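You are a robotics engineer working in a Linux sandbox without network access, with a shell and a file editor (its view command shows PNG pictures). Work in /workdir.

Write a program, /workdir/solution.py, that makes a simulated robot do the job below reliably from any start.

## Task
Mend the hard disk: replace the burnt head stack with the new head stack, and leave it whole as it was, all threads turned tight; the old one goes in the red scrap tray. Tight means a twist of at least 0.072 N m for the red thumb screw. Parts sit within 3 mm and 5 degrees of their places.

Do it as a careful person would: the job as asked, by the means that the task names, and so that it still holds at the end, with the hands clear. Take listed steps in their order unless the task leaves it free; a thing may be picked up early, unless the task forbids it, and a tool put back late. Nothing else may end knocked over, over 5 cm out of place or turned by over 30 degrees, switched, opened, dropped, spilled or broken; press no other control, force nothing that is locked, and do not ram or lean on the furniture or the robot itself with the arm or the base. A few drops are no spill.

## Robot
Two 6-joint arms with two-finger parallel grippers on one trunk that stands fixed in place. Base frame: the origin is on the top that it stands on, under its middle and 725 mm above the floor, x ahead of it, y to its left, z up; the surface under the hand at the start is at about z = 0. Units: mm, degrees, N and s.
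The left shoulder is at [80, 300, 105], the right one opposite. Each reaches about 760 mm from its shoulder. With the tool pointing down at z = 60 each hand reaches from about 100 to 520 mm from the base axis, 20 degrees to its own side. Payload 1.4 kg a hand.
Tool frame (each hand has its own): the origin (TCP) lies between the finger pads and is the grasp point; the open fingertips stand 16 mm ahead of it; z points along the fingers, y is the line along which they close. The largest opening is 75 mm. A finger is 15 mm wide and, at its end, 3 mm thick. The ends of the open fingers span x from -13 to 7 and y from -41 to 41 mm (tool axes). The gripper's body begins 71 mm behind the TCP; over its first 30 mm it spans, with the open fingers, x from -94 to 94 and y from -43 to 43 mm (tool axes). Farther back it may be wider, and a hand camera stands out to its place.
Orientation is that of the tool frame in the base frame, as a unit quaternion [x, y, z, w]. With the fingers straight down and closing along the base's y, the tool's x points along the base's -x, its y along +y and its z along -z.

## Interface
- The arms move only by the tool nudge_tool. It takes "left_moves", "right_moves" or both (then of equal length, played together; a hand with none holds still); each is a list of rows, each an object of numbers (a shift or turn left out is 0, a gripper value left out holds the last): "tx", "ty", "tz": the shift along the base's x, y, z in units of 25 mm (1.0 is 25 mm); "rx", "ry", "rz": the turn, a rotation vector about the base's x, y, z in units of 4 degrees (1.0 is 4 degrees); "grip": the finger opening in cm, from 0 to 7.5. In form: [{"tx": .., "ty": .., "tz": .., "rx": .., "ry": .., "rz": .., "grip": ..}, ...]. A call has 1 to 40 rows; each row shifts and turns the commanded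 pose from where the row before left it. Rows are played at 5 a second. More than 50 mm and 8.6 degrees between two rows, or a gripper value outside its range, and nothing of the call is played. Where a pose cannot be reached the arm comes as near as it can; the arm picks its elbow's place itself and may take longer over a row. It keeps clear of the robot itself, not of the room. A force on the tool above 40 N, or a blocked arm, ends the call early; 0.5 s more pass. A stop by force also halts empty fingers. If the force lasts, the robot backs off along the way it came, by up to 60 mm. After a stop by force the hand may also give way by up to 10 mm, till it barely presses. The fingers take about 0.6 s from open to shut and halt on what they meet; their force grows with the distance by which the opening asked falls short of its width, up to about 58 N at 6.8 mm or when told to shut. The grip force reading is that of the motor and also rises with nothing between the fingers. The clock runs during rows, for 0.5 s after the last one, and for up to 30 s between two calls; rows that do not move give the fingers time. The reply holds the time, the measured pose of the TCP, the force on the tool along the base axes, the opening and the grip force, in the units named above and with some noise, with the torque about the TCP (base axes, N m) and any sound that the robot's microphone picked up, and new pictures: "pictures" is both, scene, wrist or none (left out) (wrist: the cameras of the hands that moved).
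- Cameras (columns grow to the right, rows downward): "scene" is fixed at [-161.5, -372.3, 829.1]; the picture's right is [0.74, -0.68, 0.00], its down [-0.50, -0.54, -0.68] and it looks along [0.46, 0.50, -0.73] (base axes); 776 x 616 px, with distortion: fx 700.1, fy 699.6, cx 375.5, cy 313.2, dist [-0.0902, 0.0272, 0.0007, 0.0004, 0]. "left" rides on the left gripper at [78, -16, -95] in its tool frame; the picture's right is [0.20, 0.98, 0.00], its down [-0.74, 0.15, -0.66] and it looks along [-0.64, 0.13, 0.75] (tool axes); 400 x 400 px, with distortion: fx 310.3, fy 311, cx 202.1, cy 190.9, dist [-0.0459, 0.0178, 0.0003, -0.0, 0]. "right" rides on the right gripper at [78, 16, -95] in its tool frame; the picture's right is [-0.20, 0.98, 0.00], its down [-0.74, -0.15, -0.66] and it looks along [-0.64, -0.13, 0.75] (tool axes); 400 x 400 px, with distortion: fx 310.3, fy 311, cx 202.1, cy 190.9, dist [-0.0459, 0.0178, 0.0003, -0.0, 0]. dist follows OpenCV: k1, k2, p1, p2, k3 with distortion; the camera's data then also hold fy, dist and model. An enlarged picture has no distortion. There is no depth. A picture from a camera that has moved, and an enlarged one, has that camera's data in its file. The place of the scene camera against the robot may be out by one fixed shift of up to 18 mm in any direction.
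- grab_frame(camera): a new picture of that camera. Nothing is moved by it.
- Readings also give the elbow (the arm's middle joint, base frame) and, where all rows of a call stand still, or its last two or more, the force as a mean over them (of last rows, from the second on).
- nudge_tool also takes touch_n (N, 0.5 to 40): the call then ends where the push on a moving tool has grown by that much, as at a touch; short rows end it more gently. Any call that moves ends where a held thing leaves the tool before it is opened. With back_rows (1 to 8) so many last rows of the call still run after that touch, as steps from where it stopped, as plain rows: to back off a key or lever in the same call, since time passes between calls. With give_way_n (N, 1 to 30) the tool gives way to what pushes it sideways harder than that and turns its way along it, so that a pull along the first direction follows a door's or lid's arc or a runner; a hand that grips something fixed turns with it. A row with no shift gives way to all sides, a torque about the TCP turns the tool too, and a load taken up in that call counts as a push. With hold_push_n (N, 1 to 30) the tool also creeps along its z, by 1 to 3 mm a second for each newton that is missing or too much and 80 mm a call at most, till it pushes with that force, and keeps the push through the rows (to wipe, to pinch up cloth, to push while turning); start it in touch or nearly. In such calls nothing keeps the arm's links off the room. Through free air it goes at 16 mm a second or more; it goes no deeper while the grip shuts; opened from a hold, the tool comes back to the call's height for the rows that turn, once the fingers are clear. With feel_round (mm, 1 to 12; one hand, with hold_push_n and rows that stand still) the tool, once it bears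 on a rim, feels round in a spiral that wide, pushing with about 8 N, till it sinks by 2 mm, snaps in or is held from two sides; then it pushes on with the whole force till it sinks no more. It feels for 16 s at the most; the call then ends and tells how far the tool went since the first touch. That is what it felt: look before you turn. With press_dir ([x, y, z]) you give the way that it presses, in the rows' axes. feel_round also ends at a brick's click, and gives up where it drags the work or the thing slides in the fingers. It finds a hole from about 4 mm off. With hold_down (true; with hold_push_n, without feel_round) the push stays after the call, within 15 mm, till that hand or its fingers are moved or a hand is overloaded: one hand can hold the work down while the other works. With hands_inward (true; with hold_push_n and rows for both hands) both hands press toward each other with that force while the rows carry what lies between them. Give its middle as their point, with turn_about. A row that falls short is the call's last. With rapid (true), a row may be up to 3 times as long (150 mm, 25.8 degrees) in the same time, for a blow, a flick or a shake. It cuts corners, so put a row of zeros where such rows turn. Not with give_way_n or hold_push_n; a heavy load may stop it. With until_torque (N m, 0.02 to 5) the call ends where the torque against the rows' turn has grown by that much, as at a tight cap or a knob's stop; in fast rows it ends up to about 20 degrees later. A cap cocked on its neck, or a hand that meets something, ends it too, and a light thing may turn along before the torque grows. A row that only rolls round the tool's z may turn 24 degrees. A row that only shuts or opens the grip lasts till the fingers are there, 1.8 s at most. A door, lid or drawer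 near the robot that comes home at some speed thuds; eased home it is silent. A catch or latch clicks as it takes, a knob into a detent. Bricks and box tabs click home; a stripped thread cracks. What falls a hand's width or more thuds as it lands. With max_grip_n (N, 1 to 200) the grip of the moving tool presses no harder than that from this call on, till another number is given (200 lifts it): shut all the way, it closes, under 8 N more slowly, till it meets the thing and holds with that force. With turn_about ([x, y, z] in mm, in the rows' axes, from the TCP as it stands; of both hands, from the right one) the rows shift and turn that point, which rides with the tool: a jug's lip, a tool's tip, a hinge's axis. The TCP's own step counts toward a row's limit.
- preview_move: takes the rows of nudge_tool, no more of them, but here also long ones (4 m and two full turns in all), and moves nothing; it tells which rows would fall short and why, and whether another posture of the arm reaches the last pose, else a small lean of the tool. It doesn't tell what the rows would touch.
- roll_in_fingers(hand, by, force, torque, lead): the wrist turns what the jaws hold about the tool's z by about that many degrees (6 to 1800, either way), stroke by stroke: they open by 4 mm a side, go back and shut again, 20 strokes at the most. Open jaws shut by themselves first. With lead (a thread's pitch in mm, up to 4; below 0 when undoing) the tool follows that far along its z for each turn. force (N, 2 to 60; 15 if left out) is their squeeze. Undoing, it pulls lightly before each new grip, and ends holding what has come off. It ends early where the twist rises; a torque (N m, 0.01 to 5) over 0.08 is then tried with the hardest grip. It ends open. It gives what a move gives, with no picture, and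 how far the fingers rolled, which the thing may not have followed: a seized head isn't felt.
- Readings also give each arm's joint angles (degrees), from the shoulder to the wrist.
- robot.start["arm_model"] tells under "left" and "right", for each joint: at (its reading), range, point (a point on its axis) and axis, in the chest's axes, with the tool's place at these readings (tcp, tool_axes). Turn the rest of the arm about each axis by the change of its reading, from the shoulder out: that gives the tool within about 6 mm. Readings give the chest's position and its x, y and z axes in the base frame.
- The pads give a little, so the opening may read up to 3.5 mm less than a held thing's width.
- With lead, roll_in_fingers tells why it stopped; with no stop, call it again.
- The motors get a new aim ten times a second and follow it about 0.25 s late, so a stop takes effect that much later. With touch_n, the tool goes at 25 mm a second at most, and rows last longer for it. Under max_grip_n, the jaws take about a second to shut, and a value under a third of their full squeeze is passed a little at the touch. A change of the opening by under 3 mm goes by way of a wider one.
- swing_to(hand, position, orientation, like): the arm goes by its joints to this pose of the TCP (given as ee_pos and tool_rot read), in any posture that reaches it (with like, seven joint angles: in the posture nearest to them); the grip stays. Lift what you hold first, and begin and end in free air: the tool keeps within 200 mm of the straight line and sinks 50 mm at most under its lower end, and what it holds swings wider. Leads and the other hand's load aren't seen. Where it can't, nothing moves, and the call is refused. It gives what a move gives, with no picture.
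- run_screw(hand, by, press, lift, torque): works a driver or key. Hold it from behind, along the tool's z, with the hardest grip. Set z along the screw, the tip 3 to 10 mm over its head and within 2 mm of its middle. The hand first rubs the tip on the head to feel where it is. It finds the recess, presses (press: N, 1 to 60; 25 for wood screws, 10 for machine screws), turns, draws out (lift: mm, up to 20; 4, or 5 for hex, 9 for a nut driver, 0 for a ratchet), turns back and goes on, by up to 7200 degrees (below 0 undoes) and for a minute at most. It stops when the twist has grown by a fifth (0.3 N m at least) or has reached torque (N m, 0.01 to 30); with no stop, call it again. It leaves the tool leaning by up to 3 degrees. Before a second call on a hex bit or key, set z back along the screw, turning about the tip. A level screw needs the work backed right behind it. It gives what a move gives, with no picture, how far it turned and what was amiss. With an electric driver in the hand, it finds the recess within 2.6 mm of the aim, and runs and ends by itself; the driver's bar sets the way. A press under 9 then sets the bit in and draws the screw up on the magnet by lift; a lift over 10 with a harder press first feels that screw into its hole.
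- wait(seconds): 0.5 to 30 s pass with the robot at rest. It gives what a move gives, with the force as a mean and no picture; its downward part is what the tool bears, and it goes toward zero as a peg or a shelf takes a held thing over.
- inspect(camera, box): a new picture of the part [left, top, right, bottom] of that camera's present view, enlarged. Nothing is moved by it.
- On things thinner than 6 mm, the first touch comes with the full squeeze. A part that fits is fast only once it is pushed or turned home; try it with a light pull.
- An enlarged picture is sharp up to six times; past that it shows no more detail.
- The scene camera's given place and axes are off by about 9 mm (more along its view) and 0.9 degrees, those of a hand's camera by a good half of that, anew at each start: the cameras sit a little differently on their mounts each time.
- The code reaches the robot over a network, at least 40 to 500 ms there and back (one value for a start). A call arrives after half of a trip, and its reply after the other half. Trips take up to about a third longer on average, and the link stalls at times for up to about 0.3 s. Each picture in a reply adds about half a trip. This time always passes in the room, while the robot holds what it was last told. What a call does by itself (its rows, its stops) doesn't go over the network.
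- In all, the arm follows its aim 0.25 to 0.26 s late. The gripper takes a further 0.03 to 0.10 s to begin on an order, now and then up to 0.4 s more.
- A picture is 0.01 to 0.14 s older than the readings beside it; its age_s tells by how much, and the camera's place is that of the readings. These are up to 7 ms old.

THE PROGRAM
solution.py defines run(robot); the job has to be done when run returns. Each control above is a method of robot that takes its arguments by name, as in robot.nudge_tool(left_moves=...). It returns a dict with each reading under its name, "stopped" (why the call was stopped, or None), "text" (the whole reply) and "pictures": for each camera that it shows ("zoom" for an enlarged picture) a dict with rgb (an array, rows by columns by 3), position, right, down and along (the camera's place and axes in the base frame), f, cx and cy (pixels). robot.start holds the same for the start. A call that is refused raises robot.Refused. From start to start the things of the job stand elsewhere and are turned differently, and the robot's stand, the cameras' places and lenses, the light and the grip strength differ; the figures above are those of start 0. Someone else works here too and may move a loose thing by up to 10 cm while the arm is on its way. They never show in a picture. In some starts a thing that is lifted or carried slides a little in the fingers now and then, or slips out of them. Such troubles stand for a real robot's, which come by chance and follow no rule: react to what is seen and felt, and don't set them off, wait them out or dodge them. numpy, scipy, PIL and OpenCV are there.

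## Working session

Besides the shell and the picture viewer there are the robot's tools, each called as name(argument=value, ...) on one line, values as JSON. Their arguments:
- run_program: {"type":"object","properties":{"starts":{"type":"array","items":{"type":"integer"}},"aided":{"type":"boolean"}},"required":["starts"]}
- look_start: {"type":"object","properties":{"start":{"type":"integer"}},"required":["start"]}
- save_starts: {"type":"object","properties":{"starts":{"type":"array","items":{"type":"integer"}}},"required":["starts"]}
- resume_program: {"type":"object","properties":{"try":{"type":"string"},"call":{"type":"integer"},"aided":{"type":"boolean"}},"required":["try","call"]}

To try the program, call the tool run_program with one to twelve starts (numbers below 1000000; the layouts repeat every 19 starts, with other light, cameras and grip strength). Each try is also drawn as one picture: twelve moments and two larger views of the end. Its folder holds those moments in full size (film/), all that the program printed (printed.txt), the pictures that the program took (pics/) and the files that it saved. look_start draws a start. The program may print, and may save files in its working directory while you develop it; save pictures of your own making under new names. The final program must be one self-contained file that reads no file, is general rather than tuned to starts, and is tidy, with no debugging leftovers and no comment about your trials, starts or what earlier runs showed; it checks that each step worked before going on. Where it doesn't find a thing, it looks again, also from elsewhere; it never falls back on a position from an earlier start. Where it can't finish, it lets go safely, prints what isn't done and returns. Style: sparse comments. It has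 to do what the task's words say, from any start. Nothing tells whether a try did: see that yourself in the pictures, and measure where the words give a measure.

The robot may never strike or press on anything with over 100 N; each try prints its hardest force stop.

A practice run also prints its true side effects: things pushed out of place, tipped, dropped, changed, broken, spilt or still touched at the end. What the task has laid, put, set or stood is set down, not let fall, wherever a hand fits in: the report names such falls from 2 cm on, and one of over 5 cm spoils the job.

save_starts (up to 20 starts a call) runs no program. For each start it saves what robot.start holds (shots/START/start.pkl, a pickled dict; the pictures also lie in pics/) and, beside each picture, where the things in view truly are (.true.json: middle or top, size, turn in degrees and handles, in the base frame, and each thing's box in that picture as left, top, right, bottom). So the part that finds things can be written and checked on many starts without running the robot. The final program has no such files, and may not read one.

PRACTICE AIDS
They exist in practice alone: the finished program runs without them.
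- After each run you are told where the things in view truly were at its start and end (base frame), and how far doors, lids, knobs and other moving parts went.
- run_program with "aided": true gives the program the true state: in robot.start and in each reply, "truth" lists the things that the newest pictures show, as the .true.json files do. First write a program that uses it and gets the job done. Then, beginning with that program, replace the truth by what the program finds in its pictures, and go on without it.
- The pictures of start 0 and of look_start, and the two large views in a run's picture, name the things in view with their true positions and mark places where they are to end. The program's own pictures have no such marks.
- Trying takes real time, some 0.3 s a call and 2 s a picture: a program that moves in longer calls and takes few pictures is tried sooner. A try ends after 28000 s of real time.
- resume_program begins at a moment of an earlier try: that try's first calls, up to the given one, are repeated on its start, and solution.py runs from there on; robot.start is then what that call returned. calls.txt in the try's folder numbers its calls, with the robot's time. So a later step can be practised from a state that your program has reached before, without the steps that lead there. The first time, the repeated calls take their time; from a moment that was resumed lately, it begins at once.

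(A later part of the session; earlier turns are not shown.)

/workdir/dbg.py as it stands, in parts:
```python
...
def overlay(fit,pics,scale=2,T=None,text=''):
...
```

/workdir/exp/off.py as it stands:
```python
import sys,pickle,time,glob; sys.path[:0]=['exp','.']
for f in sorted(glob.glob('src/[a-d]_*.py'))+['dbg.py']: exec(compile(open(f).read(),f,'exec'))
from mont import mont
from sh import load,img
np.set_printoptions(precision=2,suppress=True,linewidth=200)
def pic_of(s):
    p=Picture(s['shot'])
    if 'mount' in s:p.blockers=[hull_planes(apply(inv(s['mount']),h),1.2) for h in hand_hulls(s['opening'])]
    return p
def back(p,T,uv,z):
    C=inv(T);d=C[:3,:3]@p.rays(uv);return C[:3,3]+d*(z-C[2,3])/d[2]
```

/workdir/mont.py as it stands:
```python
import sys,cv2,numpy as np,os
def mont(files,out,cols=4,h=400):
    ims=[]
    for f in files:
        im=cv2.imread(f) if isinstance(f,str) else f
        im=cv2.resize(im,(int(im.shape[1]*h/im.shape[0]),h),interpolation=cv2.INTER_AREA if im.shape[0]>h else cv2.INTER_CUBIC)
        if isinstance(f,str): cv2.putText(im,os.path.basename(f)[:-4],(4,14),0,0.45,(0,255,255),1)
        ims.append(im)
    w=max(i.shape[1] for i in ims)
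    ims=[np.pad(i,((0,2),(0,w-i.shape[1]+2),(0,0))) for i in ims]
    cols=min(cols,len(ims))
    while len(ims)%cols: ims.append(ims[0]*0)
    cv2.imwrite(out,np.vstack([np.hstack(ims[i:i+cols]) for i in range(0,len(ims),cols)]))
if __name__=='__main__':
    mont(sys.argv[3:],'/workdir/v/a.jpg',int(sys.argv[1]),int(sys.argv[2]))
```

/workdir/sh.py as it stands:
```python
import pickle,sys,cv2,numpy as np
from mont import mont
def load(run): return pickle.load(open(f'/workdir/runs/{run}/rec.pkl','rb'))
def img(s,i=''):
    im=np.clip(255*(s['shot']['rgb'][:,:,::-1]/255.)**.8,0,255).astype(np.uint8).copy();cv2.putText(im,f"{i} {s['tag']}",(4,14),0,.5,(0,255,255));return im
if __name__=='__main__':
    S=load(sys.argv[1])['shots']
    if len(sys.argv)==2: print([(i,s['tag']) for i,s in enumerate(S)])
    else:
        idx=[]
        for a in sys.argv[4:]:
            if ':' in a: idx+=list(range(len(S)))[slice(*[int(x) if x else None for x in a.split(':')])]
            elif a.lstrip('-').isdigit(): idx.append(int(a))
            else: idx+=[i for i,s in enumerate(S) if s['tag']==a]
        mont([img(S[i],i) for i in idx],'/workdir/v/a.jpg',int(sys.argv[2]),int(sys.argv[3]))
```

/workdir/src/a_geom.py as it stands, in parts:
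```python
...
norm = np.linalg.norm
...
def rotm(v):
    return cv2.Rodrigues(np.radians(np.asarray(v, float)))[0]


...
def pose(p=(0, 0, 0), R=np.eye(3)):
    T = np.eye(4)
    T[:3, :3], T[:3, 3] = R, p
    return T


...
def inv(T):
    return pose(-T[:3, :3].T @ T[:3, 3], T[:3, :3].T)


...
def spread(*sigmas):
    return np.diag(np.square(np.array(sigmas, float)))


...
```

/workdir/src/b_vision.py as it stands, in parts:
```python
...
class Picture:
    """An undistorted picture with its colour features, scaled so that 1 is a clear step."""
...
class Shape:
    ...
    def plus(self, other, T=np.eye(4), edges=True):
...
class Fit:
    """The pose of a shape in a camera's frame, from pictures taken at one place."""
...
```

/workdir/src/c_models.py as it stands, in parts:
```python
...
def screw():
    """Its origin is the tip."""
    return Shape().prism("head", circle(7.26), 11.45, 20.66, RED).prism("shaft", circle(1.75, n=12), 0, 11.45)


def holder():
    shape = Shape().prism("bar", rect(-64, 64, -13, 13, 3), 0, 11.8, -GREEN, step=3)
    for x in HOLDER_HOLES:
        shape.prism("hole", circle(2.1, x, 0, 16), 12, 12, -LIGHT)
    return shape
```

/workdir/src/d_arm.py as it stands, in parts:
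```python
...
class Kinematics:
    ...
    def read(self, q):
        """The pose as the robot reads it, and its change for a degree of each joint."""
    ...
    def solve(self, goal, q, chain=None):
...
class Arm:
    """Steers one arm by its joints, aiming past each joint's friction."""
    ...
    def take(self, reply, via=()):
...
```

```bash
cd /workdir && awk '/CHECKPOINT s-16/,/CHECKPOINT s16/' runs/012_start12/log.txt | cut -c1-150 | head -60; cat > exp/v1.py <<'E'
exec(open('exp/off.py').read())
A=load('012_start12')['shots'];idx=[i for i,s in enumerate(A) if s['tag']=='hz'];print(idx);ims=[]
for i in idx[6:10]:
    P=[pic_of(A[i-1]),pic_of(A[i])];F=A[i]['fits'];sh=holder().plus(screw(),inv(F['holder'])@F['screw'])
    f=Fit(P,sh,F['holder'],spread(*[.001]*6),coarse=False);ims+=overlay(f,P,1.5)
    print([(o['centre'],o['tilt']) for o in A[i]['truth'] if o['name']=='red thumb screw'])
mont(ims[::2]+ims[1::2],'v/a.jpg',4,600)
E
python3 exp/v1.py
```

```text
CHECKPOINT s-16 122
range 0 -115 120
look  0.93 261 miss [ 0.84  0.55  0.95 -0.09 -0.01  0.11] tcp [-0.91 -0.52 -1.01]
look  0.69 123 miss [ 0.04  0.69  0.35 -0.51 -0.5   0.36] tcp [ 0.11 -0.72 -0.18]
 settle [0.   2.93 0.   2.51 2.12 0.03] [-1.17 -0.75 -0.75  0.68  0.9   0.83]
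 settle [ 0.    0.45  0.   -0.5   0.41  0.09] [-1.17 -0.75 -0.75  0.55  0.88  0.83]
stroke [-1.33 -1.07  0.49] [-0.8  -0.92  0.5  -0.95 -0.7  -0.92] 347.9
stroke [-0.64 -0.98  1.56] [-0.89 -0.56  0.18 -0.75 -0.73 -0.97] 355.8
stroke [-1.19 -0.43  1.65] [-0.94 -0.43  0.05 -0.79 -0.74 -0.97] 363.7
stroke [-0.73 -2.15  1.02] [-0.9  -0.71  0.23 -0.54 -0.74 -0.98] 371.8
stroke [-0.73 -1.88  1.39] [-0.92 -0.68  0.28 -0.69 -0.75 -0.88] 379.9
stroke [-0.53 -2.67  1.48] [-0.9  -0.81  0.45 -0.69 -0.75 -0.88] 387.8
stroke [-0.45 -2.17  1.19] [-0.94 -0.75  0.3  -0.61 -0.83 -0.88] 395.6
stroke [-1.   -1.93  0.96] [-0.95 -0.66  0.16 -0.53 -0.71 -0.97] 403.7
stroke [-0.4  -2.15  1.47] [-0.87 -0.7   0.31 -0.64 -0.86 -0.87] 411.7
stroke [-0.15 -2.14  0.8 ] [-0.98 -0.71  0.14 -0.39 -0.92 -0.88] 419.6
look  0.69 127 miss [ 0.17  0.33  0.21 -0.71 -0.34  0.34] tcp [-0.13 -0.58 -0.39]
screw [ 0.06 -0.13  2.46] 0.7 in tool [ 0.36 -2.48 10.89] [([194.0, 7.0, 37.0], 53.0, 0)]
 settle [0.   1.38 0.   1.98 0.91 0.17] [-1.17 -0.75 -0.75  0.55  0.88  0.83]
 settle [ 0.   -0.22  0.    0.91  0.27  0.31] [-1.17 -0.75 -0.75  0.65  0.64  0.83]
 settle [0.   0.26 0.   0.71 2.56 0.41] [-1.17 -0.75 -0.75  0.73  0.64  0.83]
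 settle [0.   1.   0.   0.11 2.34 0.53] [-1.17 -0.75 -0.75  0.75  0.58  0.83]
 settle [0.   0.63 0.   0.03 1.2  0.75] [-1.17 -0.75 -0.75  0.75  0.48  0.83]
 settle [ 0.    0.9   0.   -0.11  1.11  0.75] [-1.17 -0.75 -0.75  0.75  0.47  0.83]
 settle [ 0.   -1.23  0.    0.01  1.45  0.88] [-1.17 -0.75 -0.75  0.75  0.58  0.83]
 measure screw 0.65 11 [-0.2  -0.07  2.37  0.02 -0.2  -0.  ] [0.53 0.18 0.58 0.29 0.97 0.01]
 measure holder 0.81 178 [ 0.76 -0.25  0.69  0.06  0.2  -0.08] [0.05 0.15 0.23 0.26 0.21 0.16]
 measure screw 0.94 16 [-0.5  -0.15  0.61  0.04 -0.15 -0.  ] [0.5  0.15 0.5  0.29 0.96 0.01]
 measure holder 0.75 139 [-1.41  0.45  0.38  0.01  0.17  0.27] [0.06 0.15 0.18 0.28 0.18 0.18]
 settle [ 0.    3.33  0.   -0.43  0.92  0.  ] [-1.11 -0.75 -0.75  0.75  0.53  0.82]
 settle [ 0.    3.35  0.   -0.11  0.92  0.03] [-1.12 -0.75 -0.75  0.75  0.66  0.82]
 settle [ 0.    3.41  0.   -0.15  0.59  0.09] [-1.12 -0.75 -0.75  0.75  0.7   0.82]
 settle [0.   3.23 0.   0.02 0.02 0.07] [-1.12 -0.75 -0.75  0.75  0.73  0.82]
peck 1 [ 0.61 -0.22  0.36]
 measure screw 1.0 17 [-0.13 -0.06  0.15  0.02 -0.06 -0.  ] [0.48 0.15 0.48 0.29 0.97 0.01]
 measure holder 0.72 129 [ 0.89 -0.22 -0.47 -0.06  0.05 -0.29] [0.08 0.15 0.18 0.29 0.2  0.19]
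 settle [ 0.    1.99  0.   -0.77 -1.07 -0.  ] [-1.1  -0.76 -0.72  0.75  0.73  0.82]
 settle [ 0.    2.07  0.   -0.31 -0.17  0.05] [-1.14 -0.84 -0.72  0.75  0.73  0.82]
 settle [ 0.    2.1   0.    0.03 -0.27  0.01] [-1.13 -0.84 -0.72  0.75  0.73  0.82]
 settle [ 0.    1.96  0.    0.06  0.77 -0.01] [-1.13 -0.67 -0.72  0.75  0.73  0.82]
 settle [0.   1.99 0.   0.18 0.34 0.  ] [-1.13 -0.67 -0.72  0.75  0.76  0.82]
 settle [ 0.    2.19  0.    0.04 -0.17 -0.08] [-1.13 -0.67 -0.72  0.75  0.81  0.82]
peck 2 [ 0.56 -0.49  1.12]
 measure screw 0.94 16 [ 0.15 -0.04 -0.16  0.01 -0.04 -0.  ] [0.49 0.14 0.48 0.29 0.97 0.01]
 measure holder 0.72 121 [ 0.31  0.95  0.08 -0.06 -0.01  0.03] [0.15 0.14 0.19 0.29 0.27 0.21]
 settle [ 0.    2.84  0.   -2.77  0.99  0.  ] [-1.13 -0.67 -0.72  0.67  0.87  0.82]
 settle [ 0.    2.69  0.    0.15 -0.63 -0.04] [-1.04 -0.67 -0.72  0.67  0.8   0.82]
 settle [ 0.    2.69  0.    0.14 -0.38 -0.05] [-1.04 -0.72 -0.72  0.67  0.8   0.82]
 settle [ 0.    2.7   0.    0.16 -0.64 -0.09] [-1.04 -0.79 -0.72  0.67  0.8   0.82]
 settle [ 0.    2.7   0.    0.14  0.09 -0.11] [-1.04 -0.74 -0.72  0.67  0.8   0.82]
peck 3 [ 0.66 -0.73  1.03]
 measure screw 0.88 15 [-0.18  0.05  0.25 -0.02 -0.11  0.  ] [0.46 0.14 0.46 0.29 0.96 0.01]
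 measure holder 0.72 123 [-0.06  0.08 -0.16 -0.04 -0.02 -0.06] [0.15 0.14 0.19 0.29 0.27 0.21]
 settle [ 0.    1.97  0.   -3.25  0.12  0.  ] [-1.04 -0.75 -0.74  0.57  0.8   0.82]
 settle [ 0.    1.91  0.   -0.08  0.06 -0.03] [-0.98 -0.75 -0.74  0.57  0.8   0.82]
peck 4 [ 0.59 -0.36  1.36]
 measure screw 1.0 17 [-0.08 -0.05  0.13  0.01 -0.07 -0.  ] [0.47 0.15 0.48 0.29 0.97 0.01]
 measure holder 0.74 125 [-0.33 -0.64  0.16 -0.03 -0.03  0.01] [0.14 0.13 0.19 0.29 0.27 0.2 ]
 settle [ 0.    1.58  0.   -2.42 -0.09 -0.  ] [-0.98 -0.75 -0.73  0.52  0.79  0.82]
 settle [ 0.    1.72  0.   -0.84  0.08 -0.01] [-1.04 -0.75 -0.73  0.52  0.79  0.82]
[10, 12, 19, 21, 23, 25, 32, 34, 36, 38, 40, 42, 44, 51, 53]
[([290.0, 264.0, 15.0], 0), ([326.0, 94.0, 34.0], 0), ([291.0, 202.0, 49.0], 4), ([291.0, 232.0, 15.0], 0)]
[([290.0, 264.0, 15.0], 0), ([326.0, 94.0, 34.0], 0), ([291.0, 198.0, 25.0], 5), ([291.0, 232.0, 15.0], 0)]
[([290.0, 264.0, 15.0], 0), ([326.0, 94.0, 34.0], 0), ([292.0, 200.0, 24.0], 5), ([291.0, 232.0, 15.0], 0)]
[([290.0, 264.0, 15.0], 0), ([326.0, 94.0, 34.0], 0), ([289.0, 199.0, 25.0], 4), ([291.0, 232.0, 15.0], 0)]
```

View /workdir/v/a.jpg

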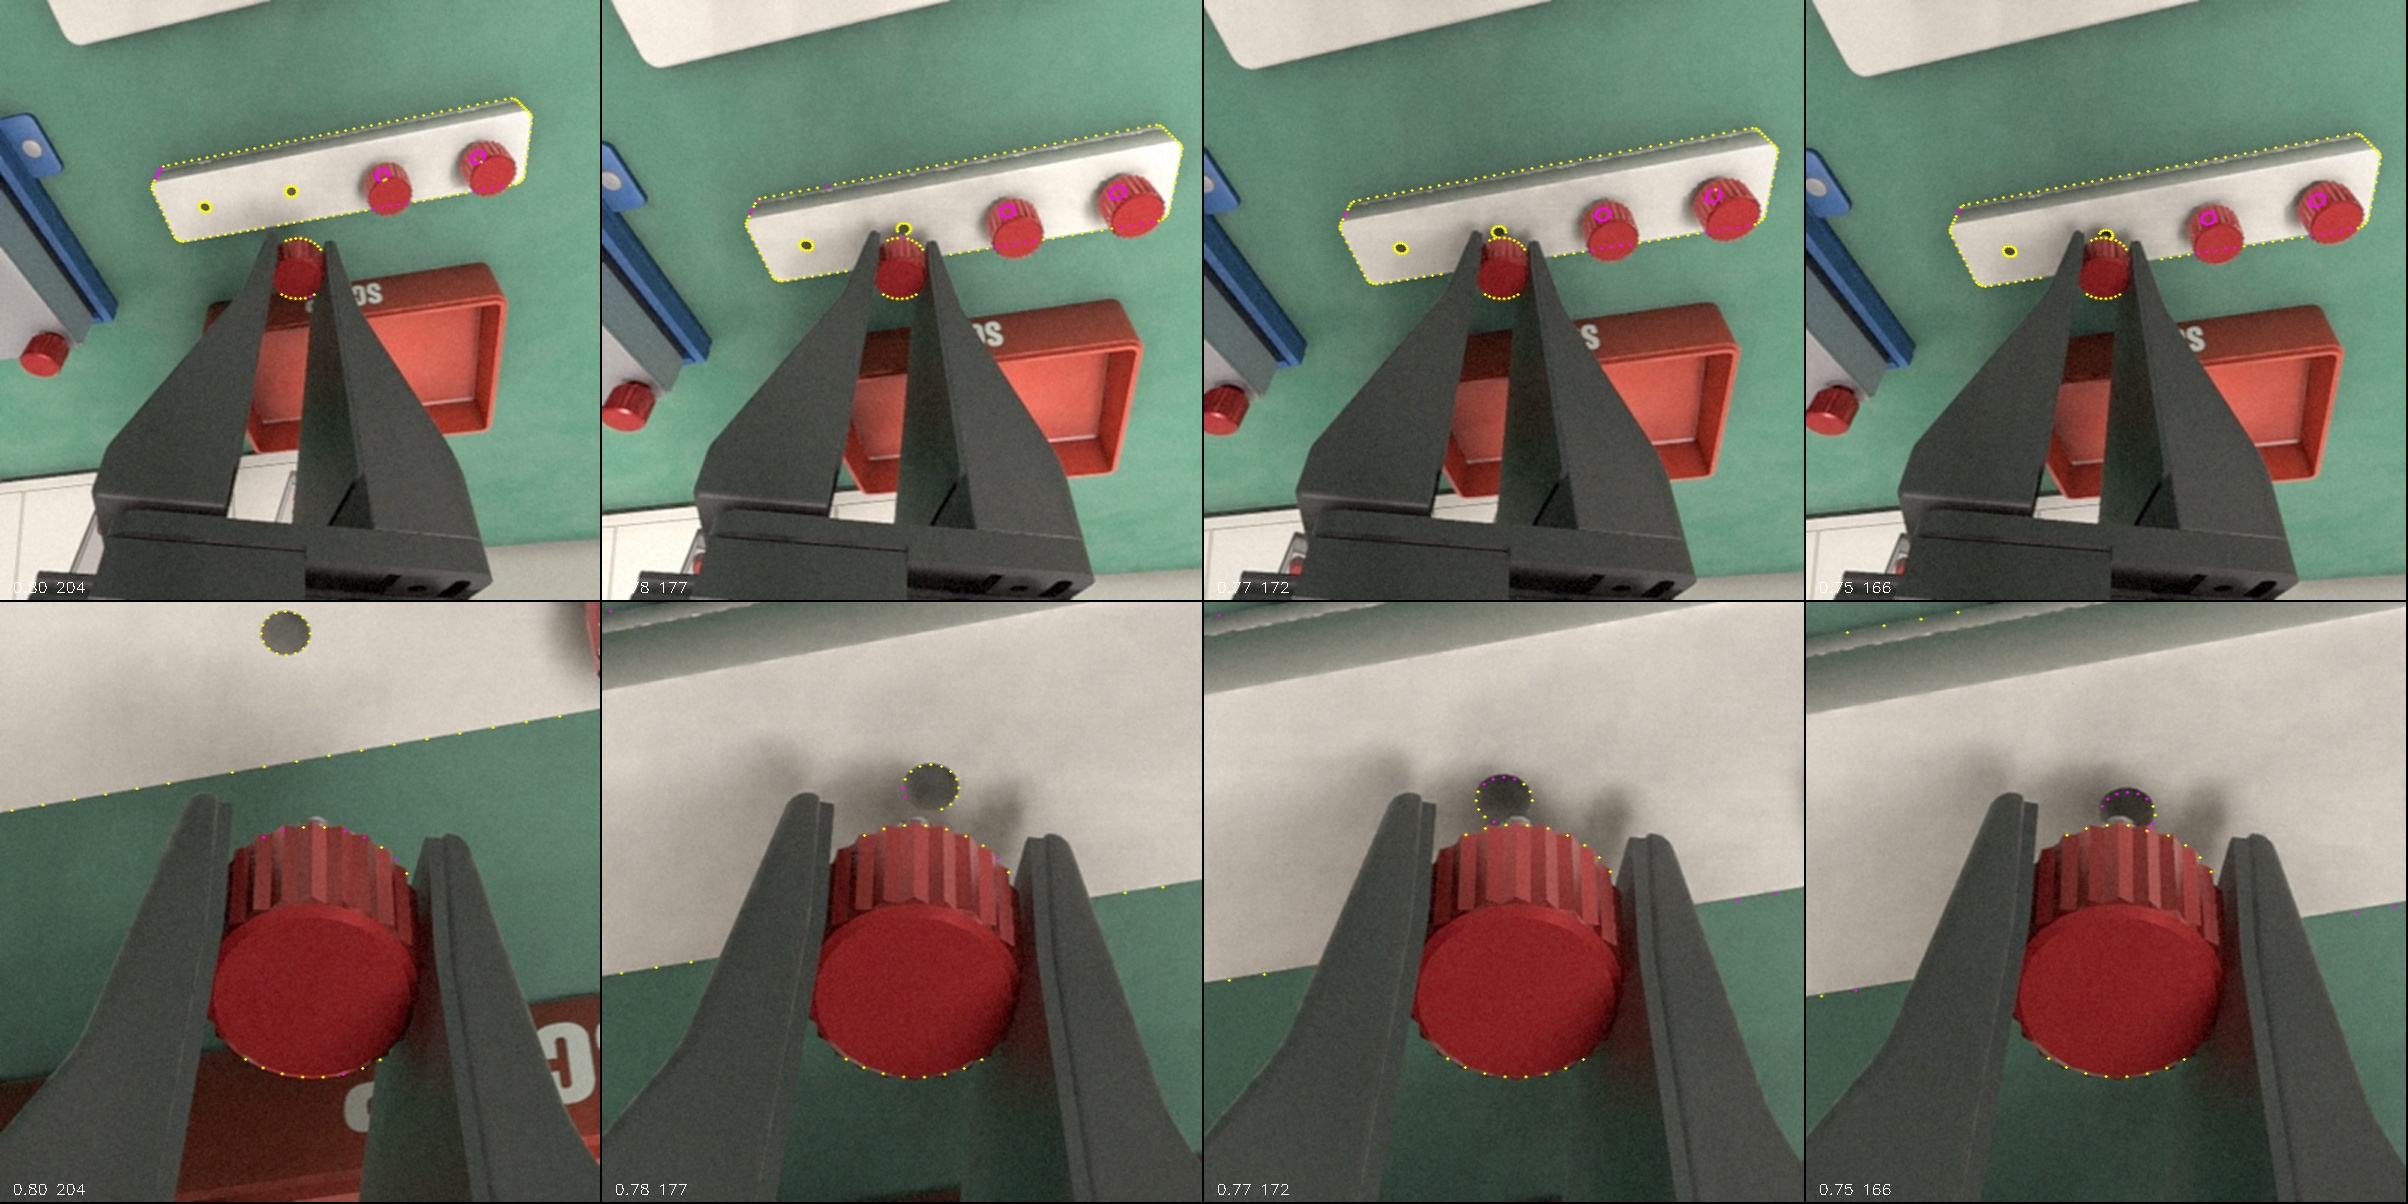

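```bash
cd /workdir && cat > exp/j1.py <<'E'
exec(open('exp/off.py').read())
def joints(run,side='left'):
    D=load(run)
    class R: start={**D['start'],'pictures':pickle.load(open('shots/0/start.pkl','rb'))['pictures']}
    a=Arm(R,side);T=a.kin.home.copy();aim=a.q;out=[]
    for i,(k,kw,r) in enumerate(D['rec']):
        if side+'_moves' not in kw: continue
        aims=[aim]
        for row in kw[side+'_moves']:
            T=pose(T[:3,3]+25*np.array([row.get(k,0) for k in('tx','ty','tz')]),rotm(4*np.array([row.get(k,0) for k in('rx','ry','rz')]))@T[:3,:3]);aim=a.kin.solve(T,aim,a.kin.read);aims.append(aim)
        q0=a.q;a.take(r);out.append(dict(i=i,q0=q0,q=a.q,aims=np.array(aims),r=r,rad=norm((T[:3,3]-a.foot)[:2]),p=T[:3,3]))
    return out
if __name__=='__main__':
  for o in joints('012_start12'):
    if 141<o['i']<185: print(o['i'],len(o['aims'])-1,'pull',o['aims'][-2]-o['q0'] if len(o['aims'])<7 else '','moved',o['q']-o['q0'] if len(o['aims'])<7 else '','left',o['aims'][-2]-o['q'])
  import collections
  for run in ('012_start12','011_start12'):
    t=collections.defaultdict(list)
    for k,kw,r in load(run)['rec']: t[k,kw.get('camera')].append(r.get('real',0))
    print({k:(len(v),round(sum(v))) for k,v in t.items()})
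E
python3 exp/j1.py
```

```text
142 4 pull [-0.27  0.26 -0.51  0.85 -0.34 -0.06] moved [ 0.4   0.02 -0.02  0.07 -0.    0.29] left [-0.68  0.24 -0.49  0.79 -0.34 -0.35]
143 4 pull [-0.36  0.33 -0.42  0.89  1.45 -0.26] moved [ 0.47 -0.02  0.01  0.13  0.92  0.31] left [-0.82  0.34 -0.43  0.77  0.53 -0.56]
144 4 pull [-0.42  1.83 -0.45 -0.19  1.32 -0.27] moved [0.29 0.13 0.04 0.01 0.9  0.  ] left [-0.71  1.7  -0.49 -0.2   0.42 -0.27]
145 4 pull [-0.24  1.8  -0.47 -0.22  0.86  0.04] moved [0.2  0.   0.01 0.01 0.4  0.2 ] left [-0.45  1.8  -0.49 -0.23  0.46 -0.16]
146 4 pull [-0.16  1.92 -0.45 -0.22  0.82 -0.16] moved [ 0.15  0.43  0.01 -0.01  0.17 -0.  ] left [-0.31  1.49 -0.46 -0.21  0.65 -0.16]
147 4 pull [-0.11 -1.18 -0.45 -0.2   1.04  0.04] moved [ 0.24 -0.04 -0.01  0.02  0.53  0.01] left [-0.35 -1.14 -0.44 -0.22  0.5   0.04]
148 1 pull [-0.2   0.13 -0.43 -0.23 -0.16  0.03] moved [ 0.03  0.01 -0.01 -0.11 -0.02  0.3 ] left [-0.23  0.12 -0.42 -0.12 -0.14 -0.26]
149 12 pull  moved  left [-0.85 -1.19  0.34 -1.21 -0.71  0.27]
150 11 pull  moved  left [-0.15 -1.42 -1.35  0.3  -0.07 -0.55]
151 19 pull  moved  left [-0.45  1.39  0.28 -0.94 -0.3  -0.6 ]
154 7 pull  moved  left [ 0.76  1.26  0.46 -0.94 -0.33  0.8 ]
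157 4 pull [ 0.04  0.22 -0.42 -1.21  0.81  0.01] moved [ 0.05 -0.01  0.01 -0.08  0.07  0.01] left [-0.01  0.23 -0.42 -1.13  0.74 -0.  ]
158 4 pull [-0.    0.23 -0.44 -0.19  0.94  0.03] moved [ 0.08 -0.01 -0.    0.01  0.21 -0.  ] left [-0.08  0.24 -0.44 -0.2   0.72  0.03]
159 4 pull [-0.04  0.23 -0.43 -0.19  0.88  0.04] moved [-0.04  0.04  0.   -0.04  0.12 -0.01] left [ 0.    0.19 -0.44 -0.16  0.75  0.05]
160 10 pull  moved  left [ 0.09  1.97 -0.24 -0.3   0.03  0.04]
161 5 pull [-0.94 -1.77  0.92 -1.31 -1.15 -0.92] moved [-0.35 -0.61  0.4  -0.29 -0.33 -0.29] left [-0.59 -1.16  0.52 -1.02 -0.81 -0.63]
164 4 pull [ 0.13 -0.11 -0.36 -1.26 -1.09  0.16] moved [ 0.1  -0.01 -0.01 -0.09 -0.2  -0.  ] left [ 0.03 -0.1  -0.35 -1.17 -0.89  0.16]
165 4 pull [-0.04  0.2  -0.42 -1.2  -0.14  0.05] moved [-0.06 -0.01  0.01 -0.08 -0.02  0.01] left [ 0.02  0.21 -0.43 -1.12 -0.12  0.04]
166 4 pull [ 0.12  0.2  -0.43 -0.18 -0.92  0.04] moved [-0.05  0.02  0.01 -0.01 -0.37 -0.01] left [ 0.16  0.18 -0.44 -0.16 -0.55  0.05]
167 4 pull [ 0.1   0.16 -0.43 -0.17  0.96  0.06] moved [ 0.02  0.   -0.01 -0.01  0.19  0.  ] left [ 0.08  0.16 -0.42 -0.16  0.78  0.05]
168 4 pull [ 0.03  0.18 -0.41 -0.17  0.86  0.05] moved [-0.12 -0.04 -0.    0.04  0.01 -0.  ] left [ 0.15  0.22 -0.41 -0.21  0.85  0.05]
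169 10 pull  moved  left [-0.02  2.17 -0.32 -0.31  0.13  0.05]
170 5 pull [ 0.99 -1.21 -0.3   0.98  1.23  1.03] moved [ 0.3  -0.46  0.    0.56  0.2   0.2 ] left [ 0.69 -0.74 -0.3   0.42  1.02  0.83]
173 4 pull [-0.02  0.34 -0.41 -1.72  1.17  0.06] moved [-0.11  0.05  0.   -0.74  0.41 -0.  ] left [ 0.09  0.29 -0.41 -0.98  0.76  0.06]
174 4 pull [ 0.16  0.16 -0.43 -0.08 -0.85  0.05] moved [-0.01 -0.    0.    0.   -0.09 -0.  ] left [ 0.16  0.16 -0.43 -0.09 -0.76  0.05]
175 4 pull [ 0.05  0.2  -0.42 -0.19 -0.84  0.05] moved [-0.1  0.  -0.  -0.   0.  -0. ] left [ 0.15  0.2  -0.42 -0.19 -0.84  0.05]
176 4 pull [ 0.14  0.2  -0.42 -0.18 -0.99  0.05] moved [-0.02 -0.    0.    0.   -0.28 -0.  ] left [ 0.17  0.21 -0.42 -0.19 -0.7   0.06]
177 10 pull  moved  left [-0.05  2.08 -0.23 -0.38  0.11  0.05]
178 5 pull [-0.76 -1.03 -1.44  1.1  -0.79 -0.9 ] moved [-0.1  -0.06 -0.05  0.81 -0.   -0.1 ] left [-0.66 -0.97 -1.39  0.29 -0.79 -0.8 ]
181 4 pull [ 0.04  0.09 -0.51 -1.74 -0.02 -0.03] moved [-0.05  0.01  0.01 -0.8  -0.03  0.01] left [ 0.09  0.08 -0.52 -0.94  0.01 -0.04]
182 10 pull  moved  left [ 0.09  2.17 -0.28 -0.31  0.06  0.03]
183 5 pull [ 0.05  1.51 -1.8   1.28  0.84 -0.78] moved [ 0.01  0.21 -0.18  0.91  0.09 -0.1 ] left [ 0.04  1.3  -1.62  0.37  0.75 -0.68]
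{('inspect', 'left'): (80, 94), ('nudge_tool', None): (222, 816), ('inspect', 'scene'): (3, 5)}
{('nudge_tool', None): (60, 0), ('inspect', 'left'): (52, 0), ('inspect', 'scene'): (2, 0)}
```

```bash
cd /workdir && cat > exp/j2.py <<'E'
exec(open('exp/j1.py').read().split("if __name__")[0])
O=joints('012_start12')
for o in O:
    if 138<o['i']<149 or 156<o['i']<169: print(o['i'],o['q'],o['r']['left_joint angles'],o['r']['left_ee_pos'],o['r']['right_joint angles'][0],o['r']['right_ee_pos'])
rows=[]
for run in('012_start12','012_start0','012_start18','012_start16'):
    for o in joints(run):
        if len(o['aims'])==5: rows.append(np.r_[o['q0'][5],o['aims'][-2]-o['q0'],o['q']-o['q0']])
rows=np.array(rows);rows=rows[np.argsort(rows[:,0])]
print(rows[abs(rows[:,0])>100][:,[0,1,7,12]].T)
m=rows[abs(rows[:,0])<100];print(len(m),m[:,7].std(),np.linalg.lstsq(np.c_[m[:,1:7],np.ones(len(m))],m[:,7],rcond=None)[:2])
E
python3 exp/j2.py
```

```text
141 [  73.15   10.38  109.99   59.91   91.48 -109.6 ] [73.1, 10.4, 0.0, 110.0, 59.9, 91.5, -109.6] [197.5, 4.1, 53.5] 0.7 [398.5, -293.5, 121.3]
142 [  73.55   10.4   109.97   59.98   91.48 -109.31] [73.5, 10.4, 0.0, 110.0, 60.0, 91.5, -109.3] [195.4, 3.5, 53.4] 0.7 [398.5, -293.5, 121.3]
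143 [  74.02   10.38  109.99   60.1    92.39 -109.  ] [74.0, 10.4, 0.0, 110.0, 60.1, 92.4, -109.0] [195.4, 4.0, 54.2] 0.7 [398.5, -293.5, 121.3]
144 [  74.3    10.51  110.03   60.12   93.3  -109.  ] [74.3, 10.5, 0.0, 110.0, 60.1, 93.3, -109.0] [196.3, 4.4, 54.1] 0.7 [398.5, -293.5, 121.3]
145 [  74.51   10.51  110.04   60.13   93.69 -108.8 ] [74.5, 10.5, 0.0, 110.0, 60.1, 93.7, -108.8] [196.3, 4.5, 54.4] 0.7 [398.5, -293.5, 121.3]
146 [  74.66   10.94  110.05   60.12   93.86 -108.8 ] [74.6, 10.9, 0.0, 110.0, 60.1, 93.9, -108.8] [195.8, 4.6, 52.2] 0.7 [398.5, -293.5, 121.3]
147 [  74.9    10.9   110.04   60.14   94.4  -108.79] [74.9, 10.9, 0.0, 110.0, 60.1, 94.4, -108.8] [196.1, 4.5, 53.0] 0.7 [398.5, -293.5, 121.3]
148 [  74.93   10.91  110.03   60.02   94.38 -108.5 ] [74.9, 10.9, 0.0, 110.0, 60.0, 94.4, -108.5] [196.0, 4.1, 53.0] 0.7 [398.5, -293.5, 121.3]
157 [ 24.13   9.38 114.63  56.65  90.98  -0.89] [24.1, 9.4, 0.0, 114.6, 56.6, 91.0, -0.9] [292.4, 199.7, 38.6] 0.7 [398.5, -293.5, 121.3]
158 [ 24.21   9.37 114.63  56.66  91.19  -0.9 ] [24.2, 9.4, 0.0, 114.6, 56.6, 91.2, -0.9] [292.5, 200.0, 38.7] 0.7 [398.5, -293.5, 121.3]
159 [ 24.17   9.41 114.63  56.62  91.32  -0.9 ] [24.2, 9.4, 0.0, 114.6, 56.6, 91.3, -0.9] [292.9, 200.5, 38.4] 0.7 [398.5, -293.5, 121.3]
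160 [ 24.16  10.16 114.44  56.78  91.32  -0.91] [24.2, 10.1, 0.0, 114.4, 56.8, 91.3, -0.9] [292.6, 200.7, 36.0] 0.7 [398.5, -293.5, 121.3]
161 [ 23.81   9.55 114.84  56.49  90.99  -1.2 ] [23.8, 9.5, 0.0, 114.8, 56.5, 91.0, -1.2] [292.5, 201.5, 36.9] 0.7 [398.5, -293.5, 121.3]
164 [ 23.91   9.54 114.83  56.39  90.79  -1.2 ] [23.9, 9.5, 0.0, 114.8, 56.4, 90.8, -1.2] [292.5, 200.4, 36.9] 0.7 [398.5, -293.5, 121.3]
165 [ 23.85   9.53 114.84  56.31  90.77  -1.19] [23.8, 9.5, 0.0, 114.8, 56.3, 90.8, -1.2] [292.8, 200.4, 36.9] 0.7 [398.5, -293.5, 121.3]
166 [ 23.8    9.55 114.85  56.3   90.4   -1.2 ] [23.8, 9.5, 0.0, 114.8, 56.3, 90.4, -1.2] [292.5, 199.7, 36.7] 0.7 [398.5, -293.5, 121.3]
167 [ 23.82   9.55 114.84  56.28  90.58  -1.2 ] [23.8, 9.5, 0.0, 114.8, 56.3, 90.6, -1.2] [292.8, 200.0, 36.7] 0.7 [398.5, -293.5, 121.3]
168 [ 23.71   9.51 114.83  56.32  90.59  -1.2 ] [23.7, 9.5, 0.0, 114.8, 56.3, 90.6, -1.2] [292.9, 200.6, 37.0] 0.7 [398.5, -293.5, 121.3]
[[-113.9  -113.9  -113.9  -113.89 -113.8  -113.8  -113.7  -113.5  -113.41 -113.4  -113.4  -113.4  -113.39 -113.39 -113.3  -113.1  -113.09 -112.8  -112.7  -112.7  -112.7  -112.7  -112.69 -112.69
  -112.5  -112.5  -112.5  -112.5  -112.5  -112.4  -112.4  -112.4  -112.4  -112.4  -112.4  -111.7  -111.7  -111.7  -111.7  -111.7  -111.7  -111.6  -111.51 -111.41 -111.4  -111.4  -111.4  -111.4
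  -111.4  -111.3  -111.3  -111.3  -111.3  -111.3  -111.3  -111.29 -111.2  -111.2  -111.2  -111.2  -111.1  -111.1  -111.1  -111.1  -111.09 -111.09 -111.09 -110.89 -110.41 -110.4  -110.4  -110.4
  -110.4  -110.3  -110.3  -110.3  -110.3  -110.3  -110.3  -110.3  -110.2  -110.2  -110.   -110.   -110.   -110.   -110.   -109.91 -109.9  -109.9  -109.81 -109.8  -109.8  -109.8  -109.8  -109.79
  -109.7  -109.69 -109.69 -109.69 -109.6  -109.4  -109.31 -109.2  -109.2  -109.2  -109.19 -109.   -109.   -108.8  -108.8 ]
 [   0.05    0.     -0.09    0.13    0.06   -0.36   -0.09   -0.39    0.07    0.04   -0.01   -0.07   -0.09   -0.17    0.17    0.1    -0.06   -0.72   -0.02   -0.25    0.09   -0.05   -0.02   -0.1
    -0.38   -0.     -0.03   -0.03   -0.06    0.02    0.05    0.03   -0.02    0.02    0.07    0.07    0.13   -0.01    0.08    0.01    0.04    0.08   -0.07    0.23    0.3     0.45    0.24    0.37
    -0.1     0.02    0.      0.07   -0.25   -0.09   -0.14   -0.25    0.2     0.16    0.22    0.19    0.      0.05   -0.03   -0.16   -0.01   -0.11   -0.47    0.23    0.07   -0.17   -0.07    0.
     0.03   -0.03    0.02   -0.04    0.04   -0.24    0.01    0.02   -0.46   -0.08    0.07    0.19    0.08    0.13    0.      0.02   -0.05   -0.      0.03   -0.5    -0.87    0.07    0.03    0.04
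    -0.98   -0.23   -0.12   -0.     -0.27   -0.32   -0.36   -0.54   -0.02   -0.28   -0.2    -0.42   -0.24   -0.11   -0.16]
 [   0.     -0.02   -0.12    0.1    -0.04   -0.06   -0.04    0.18   -0.03    0.09   -0.02    0.03   -0.06    0.1     0.07    0.02   -0.09    0.26    0.06    0.03    0.11    0.02   -0.08   -0.
     0.01    0.06    0.03   -0.01    0.06   -0.02    0.04   -0.04    0.01   -0.01    0.07    0.02   -0.04   -0.01   -0.1     0.04    0.12   -0.06   -0.     -0.07   -0.01   -0.14   -0.01   -0.1
     0.13   -0.05    0.      0.02    0.03    0.1     0.01    0.03   -0.01    0.     -0.     -0.02   -0.06    0.01    0.1     0.02   -0.02   -0.01    0.15    0.01   -0.05   -0.04   -0.01   -0.08
     0.06    0.07   -0.01    0.01    0.05    0.01   -0.02    0.02    0.07   -0.08   -0.02   -0.08   -0.02   -0.03    0.07    0.04    0.      0.02    0.02    0.02    0.21    0.01   -0.01   -0.01
     0.32    0.1    -0.02    0.06    0.4     0.09    0.47    0.25    0.18    0.      0.01    0.29    0.2     0.24    0.15]
 [   0.      0.      0.01   -0.01   -0.1    -0.     -0.1     0.11    0.      0.01    0.     -0.     -0.01   -0.      0.21   -0.     -0.      0.1     0.01   -0.      0.01    0.     -0.     -0.
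     0.1     0.     -0.     -0.     -0.      0.      0.      0.      0.     -0.     -0.01    0.01   -0.      0.     -0.     -0.     -0.01   -0.1     0.1     0.01    0.      0.      0.      0.
     0.1     0.     -0.     -0.     -0.     -0.1    -0.      0.09    0.01    0.     -0.     -0.      0.      0.      0.01   -0.      0.1    -0.01   -0.     -0.      0.01    0.01    0.     -0.01
    -0.01    0.      0.     -0.     -0.      0.     -0.     -0.      0.      0.      0.      0.     -0.     -0.      0.09    0.     -0.     -0.1     0.01   -0.      0.11    0.01   -0.     -0.
     0.1     0.      0.     -0.01    0.29   -0.      0.31    0.      0.     -0.      0.1     0.      0.2     0.01   -0.  ]]
123 0.0829528184971936 (array([-0.19, -0.  ,  0.06,  0.01,  0.01, -0.16,  0.02]), array([0.54]))
```

```bash
cd /workdir && cat > exp/j3.py <<'E'
exec(open('exp/j1.py').read().split("if __name__")[0])
D=load('012_start12')
class R: start=pickle.load(open('shots/12/start.pkl','rb'))
a=Arm(R,'left')
for i,s in enumerate(D['shots'][:62]):
    if 'q' in s:
        T=Picture(s['shot']).given@inv(a.mount);q=a.kin.solve(T,s['q'],a.kin.read);print(i,s['tag'],s['q'][[0,5]],q-s['q'],(Picture(s['shot']).given-a.kin.read(s['q'])[0]@a.mount)[:3,3])
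print(s['shot'].keys(),s['shot']['position'],s['shot']['along'])
E
python3 exp/j3.py
```

```text
0  [0.64 0.89] [ 0.06 -0.04 -0.   -0.02 -0.01  0.01] [-0.04 -0.32  0.14]
1  [0.64 0.89] [ 0.06 -0.04 -0.   -0.02 -0.01  0.01] [-0.04 -0.32  0.14]
2  [50.42 -0.4 ] [ 0.   -0.04 -0.   -0.01 -0.05  0.05] [-0.13 -0.1   0.11]
3  [43.11 61.2 ] [ 0.05 -0.04  0.01 -0.04  0.02  0.01] [-0.19 -0.13  0.11]
4  [ 62.13 -64.69] [ 0.02 -0.04  0.03 -0.04 -0.01  0.02] [-0.12 -0.02 -0.  ]
5  [57.03 -1.79] [ 0.01 -0.07 -0.04  0.04  0.03  0.08] [-0.14 -0.05  0.36]
6  [  66.02 -113.3 ] [-0.04  0.01  0.05 -0.09 -0.01 -0.08] [ 0.17 -0.07 -0.25]
7  [  66.43 -112.8 ] [-0.09 -0.06  0.05 -0.01 -0.03 -0.07] [ 0.17  0.36 -0.05]
8  [  66.43 -112.8 ] [-0.09 -0.07  0.08 -0.02 -0.04 -0.07] [ 0.17  0.46 -0.15]
9 h [ 9.58 -1.3 ] [ 0.08 -0.06  0.02 -0.05 -0.05  0.01] [-0.08 -0.3   0.01]
10 hz [ 9.58 -1.3 ] [ 0.08 -0.06  0.02 -0.05 -0.05  0.01] [-0.08 -0.3   0.01]
11 h [ 9.29 -1.5 ] [-0.01 -0.02  0.01  0.03 -0.01  0.06] [-0.11 -0.11  0.1 ]
12 hz [ 9.29 -1.5 ] [-0.01 -0.02  0.01  0.03 -0.01  0.06] [-0.11 -0.11  0.1 ]
13 in [ 9.41 -1.1 ] [-0.02 -0.02 -0.04 -0.02 -0.03  0.01] [ 0.2  -0.04  0.08]
14  [48.07 -1.7 ] [ 0.02 -0.03 -0.01 -0.03  0.03  0.01] [-0.01 -0.09  0.1 ]
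15  [  53.83 -111.3 ] [-0.   -0.07  0.03 -0.02 -0.06 -0.04] [-0.08 -0.03  0.2 ]
16  [  53.67 -111.09] [ 0.04 -0.06  0.04 -0.06  0.   -0.01] [-0.17 -0.21  0.27]
17  [  53.67 -111.09] [ 0.03 -0.08  0.06 -0.07  0.   -0.01] [-0.17 -0.11  0.27]
18 h [16.61 -1.6 ] [ 0.03 -0.04 -0.05  0.05  0.03  0.01] [-0.02 -0.08  0.28]
19 hz [16.61 -1.6 ] [ 0.03 -0.04 -0.05  0.05  0.03  0.01] [-0.02 -0.08  0.28]
20 h [17.08 -0.9 ] [ 0.01 -0.03 -0.02  0.   -0.03  0.05] [ 0.02 -0.19  0.13]
21 hz [17.08 -0.9 ] [ 0.01 -0.03 -0.02  0.   -0.03  0.05] [ 0.02 -0.19  0.13]
22 h [16.9 -0.7] [ 0.03 -0.05 -0.01 -0.04  0.04 -0.04] [0.1  0.02 0.06]
23 hz [16.9 -0.7] [ 0.03 -0.05 -0.01 -0.04  0.04 -0.03] [0.1  0.02 0.06]
24 h [16.71 -0.7 ] [ 0.05 -0.02 -0.03 -0.    0.01  0.06] [ 0.05 -0.3   0.11]
25 hz [16.71 -0.7 ] [ 0.05 -0.03 -0.03 -0.01  0.01  0.06] [ 0.05 -0.3   0.11]
26 in [16.41 -0.7 ] [ 0.04 -0.09  0.06 -0.03 -0.04  0.03] [-0.26 -0.17  0.04]
27  [65.63 -1.7 ] [-0.01  0.02 -0.01 -0.08 -0.03  0.03] [ 0.03 -0.26 -0.24]
28  [  72.99 -109.4 ] [-0.01 -0.03 -0.03  0.   -0.01 -0.06] [ 0.09 -0.17  0.27]
29  [  72.83 -109.7 ] [-0.   -0.11  0.05  0.   -0.06  0.06] [-0.16  0.38  0.21]
30  [  72.83 -109.7 ] [-0.01 -0.12  0.09 -0.02 -0.06  0.06] [-0.16  0.48  0.11]
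31 h [23.52 -1.5 ] [ 0.02 -0.12  0.02 -0.01 -0.02 -0.  ] [-0.2  -0.01  0.26]
32 hz [23.52 -1.5 ] [ 0.02 -0.12  0.02 -0.01 -0.02 -0.01] [-0.2  -0.01  0.26]
33 h [24.08 -0.9 ] [ 0.07 -0.04  0.03 -0.14  0.02  0.03] [ 0.09 -0.31 -0.26]
34 hz [24.08 -0.9 ] [ 0.07 -0.04  0.03 -0.14  0.02  0.03] [ 0.09 -0.31 -0.26]
35 h [23.81 -1.2 ] [ 0.01 -0.01 -0.02 -0.06 -0.02  0.04] [ 0.15 -0.22 -0.08]
36 hz [23.81 -1.2 ] [ 0.01 -0.01 -0.02 -0.06 -0.02  0.04] [ 0.15 -0.22 -0.08]
37 h [24.19 -1.  ] [ 0.01 -0.05  0.04 -0.04  0.02  0.03] [-0.1  -0.03 -0.05]
38 hz [24.19 -1.  ] [ 0.02 -0.07  0.06 -0.05  0.02  0.04] [-0.2  -0.03 -0.05]
39 h [23.97 -1.11] [ 0.01 -0.03 -0.02 -0.01 -0.05  0.07] [-0.01 -0.25  0.1 ]
40 hz [23.97 -1.11] [ 0.01 -0.03 -0.02 -0.01 -0.05  0.07] [-0.01 -0.25  0.1 ]
41 h [23.93 -1.19] [ 0.01 -0.07 -0.   -0.02 -0.03  0.03] [-0.04 -0.14  0.15]
42 hz [23.93 -1.19] [ 0.02 -0.05 -0.03 -0.02 -0.03  0.04] [ 0.06 -0.24  0.15]
43 h [24.  -1.2] [ 0.08 -0.04 -0.03  0.02 -0.01  0.09] [-0.13 -0.43  0.2 ]
44 hz [24.  -1.2] [ 0.08 -0.04 -0.03  0.02 -0.    0.09] [-0.13 -0.43  0.2 ]
45 in [24.11 -1.2 ] [ 0.02 -0.04  0.04 -0.07 -0.03  0.05] [-0.08 -0.18 -0.12]
46  [38.29 -1.6 ] [-0.   -0.08  0.06 -0.03 -0.01  0.02] [-0.16  0.1   0.13]
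47  [  45.66 -109.2 ] [-0.02  0.01 -0.05 -0.02 -0.05 -0.02] [ 0.22 -0.15  0.07]
48  [  45.02 -109.8 ] [-0.07 -0.05 -0.06  0.01 -0.07  0.01] [0.27 0.26 0.43]
49  [  45.02 -109.8 ] [-0.07 -0.08 -0.03  0.   -0.07  0.01] [0.17 0.36 0.43]
50 h [29.54 -1.79] [ 0.01 -0.11  0.03 -0.04 -0.02 -0.02] [-0.11  0.04  0.17]
51 hz [29.54 -1.79] [ 0.01 -0.11  0.03 -0.05 -0.03 -0.02] [-0.11  0.04  0.17]
52 h [30.28 -0.7 ] [ 0.04 -0.05  0.02 -0.02  0.01  0.08] [-0.19 -0.24  0.09]
53 hz [30.28 -0.7 ] [ 0.04 -0.06  0.02 -0.02  0.01  0.08] [-0.19 -0.24  0.09]
54 in [29.82 -1.1 ] [ 0.05 -0.03 -0.09  0.02 -0.02 -0.  ] [ 0.14 -0.3   0.3 ]
55  [45.78 44.1 ] [ 0.03  0.01 -0.03  0.01 -0.02 -0.01] [-0.08 -0.12  0.07]
56 knob [45.52 43.7 ] [-0.02 -0.02 -0.03  0.01  0.01  0.06] [ 0.18 -0.13  0.18]
57 cover up [45.44 43.7 ] [ 0.05 -0.01 -0.08  0.06  0.01  0.04] [-0.14 -0.27  0.34]
59 cover up [64.43 62.59] [ 0.02  0.03 -0.07  0.03 -0.   -0.03] [-0.12 -0.08  0.1 ]
60 cover down [64.43 62.49] [ 0.02  0.05 -0.06 -0.22 -0.02  0.08] [ 0.16 -0.89 -0.19]
dict_keys(['position', 'right', 'down', 'along', 'f', 'cx', 'cy', 'age_s', 'rgb']) [-243.7 -573.8 1024.8] [ 0.48  0.52 -0.7 ]
```

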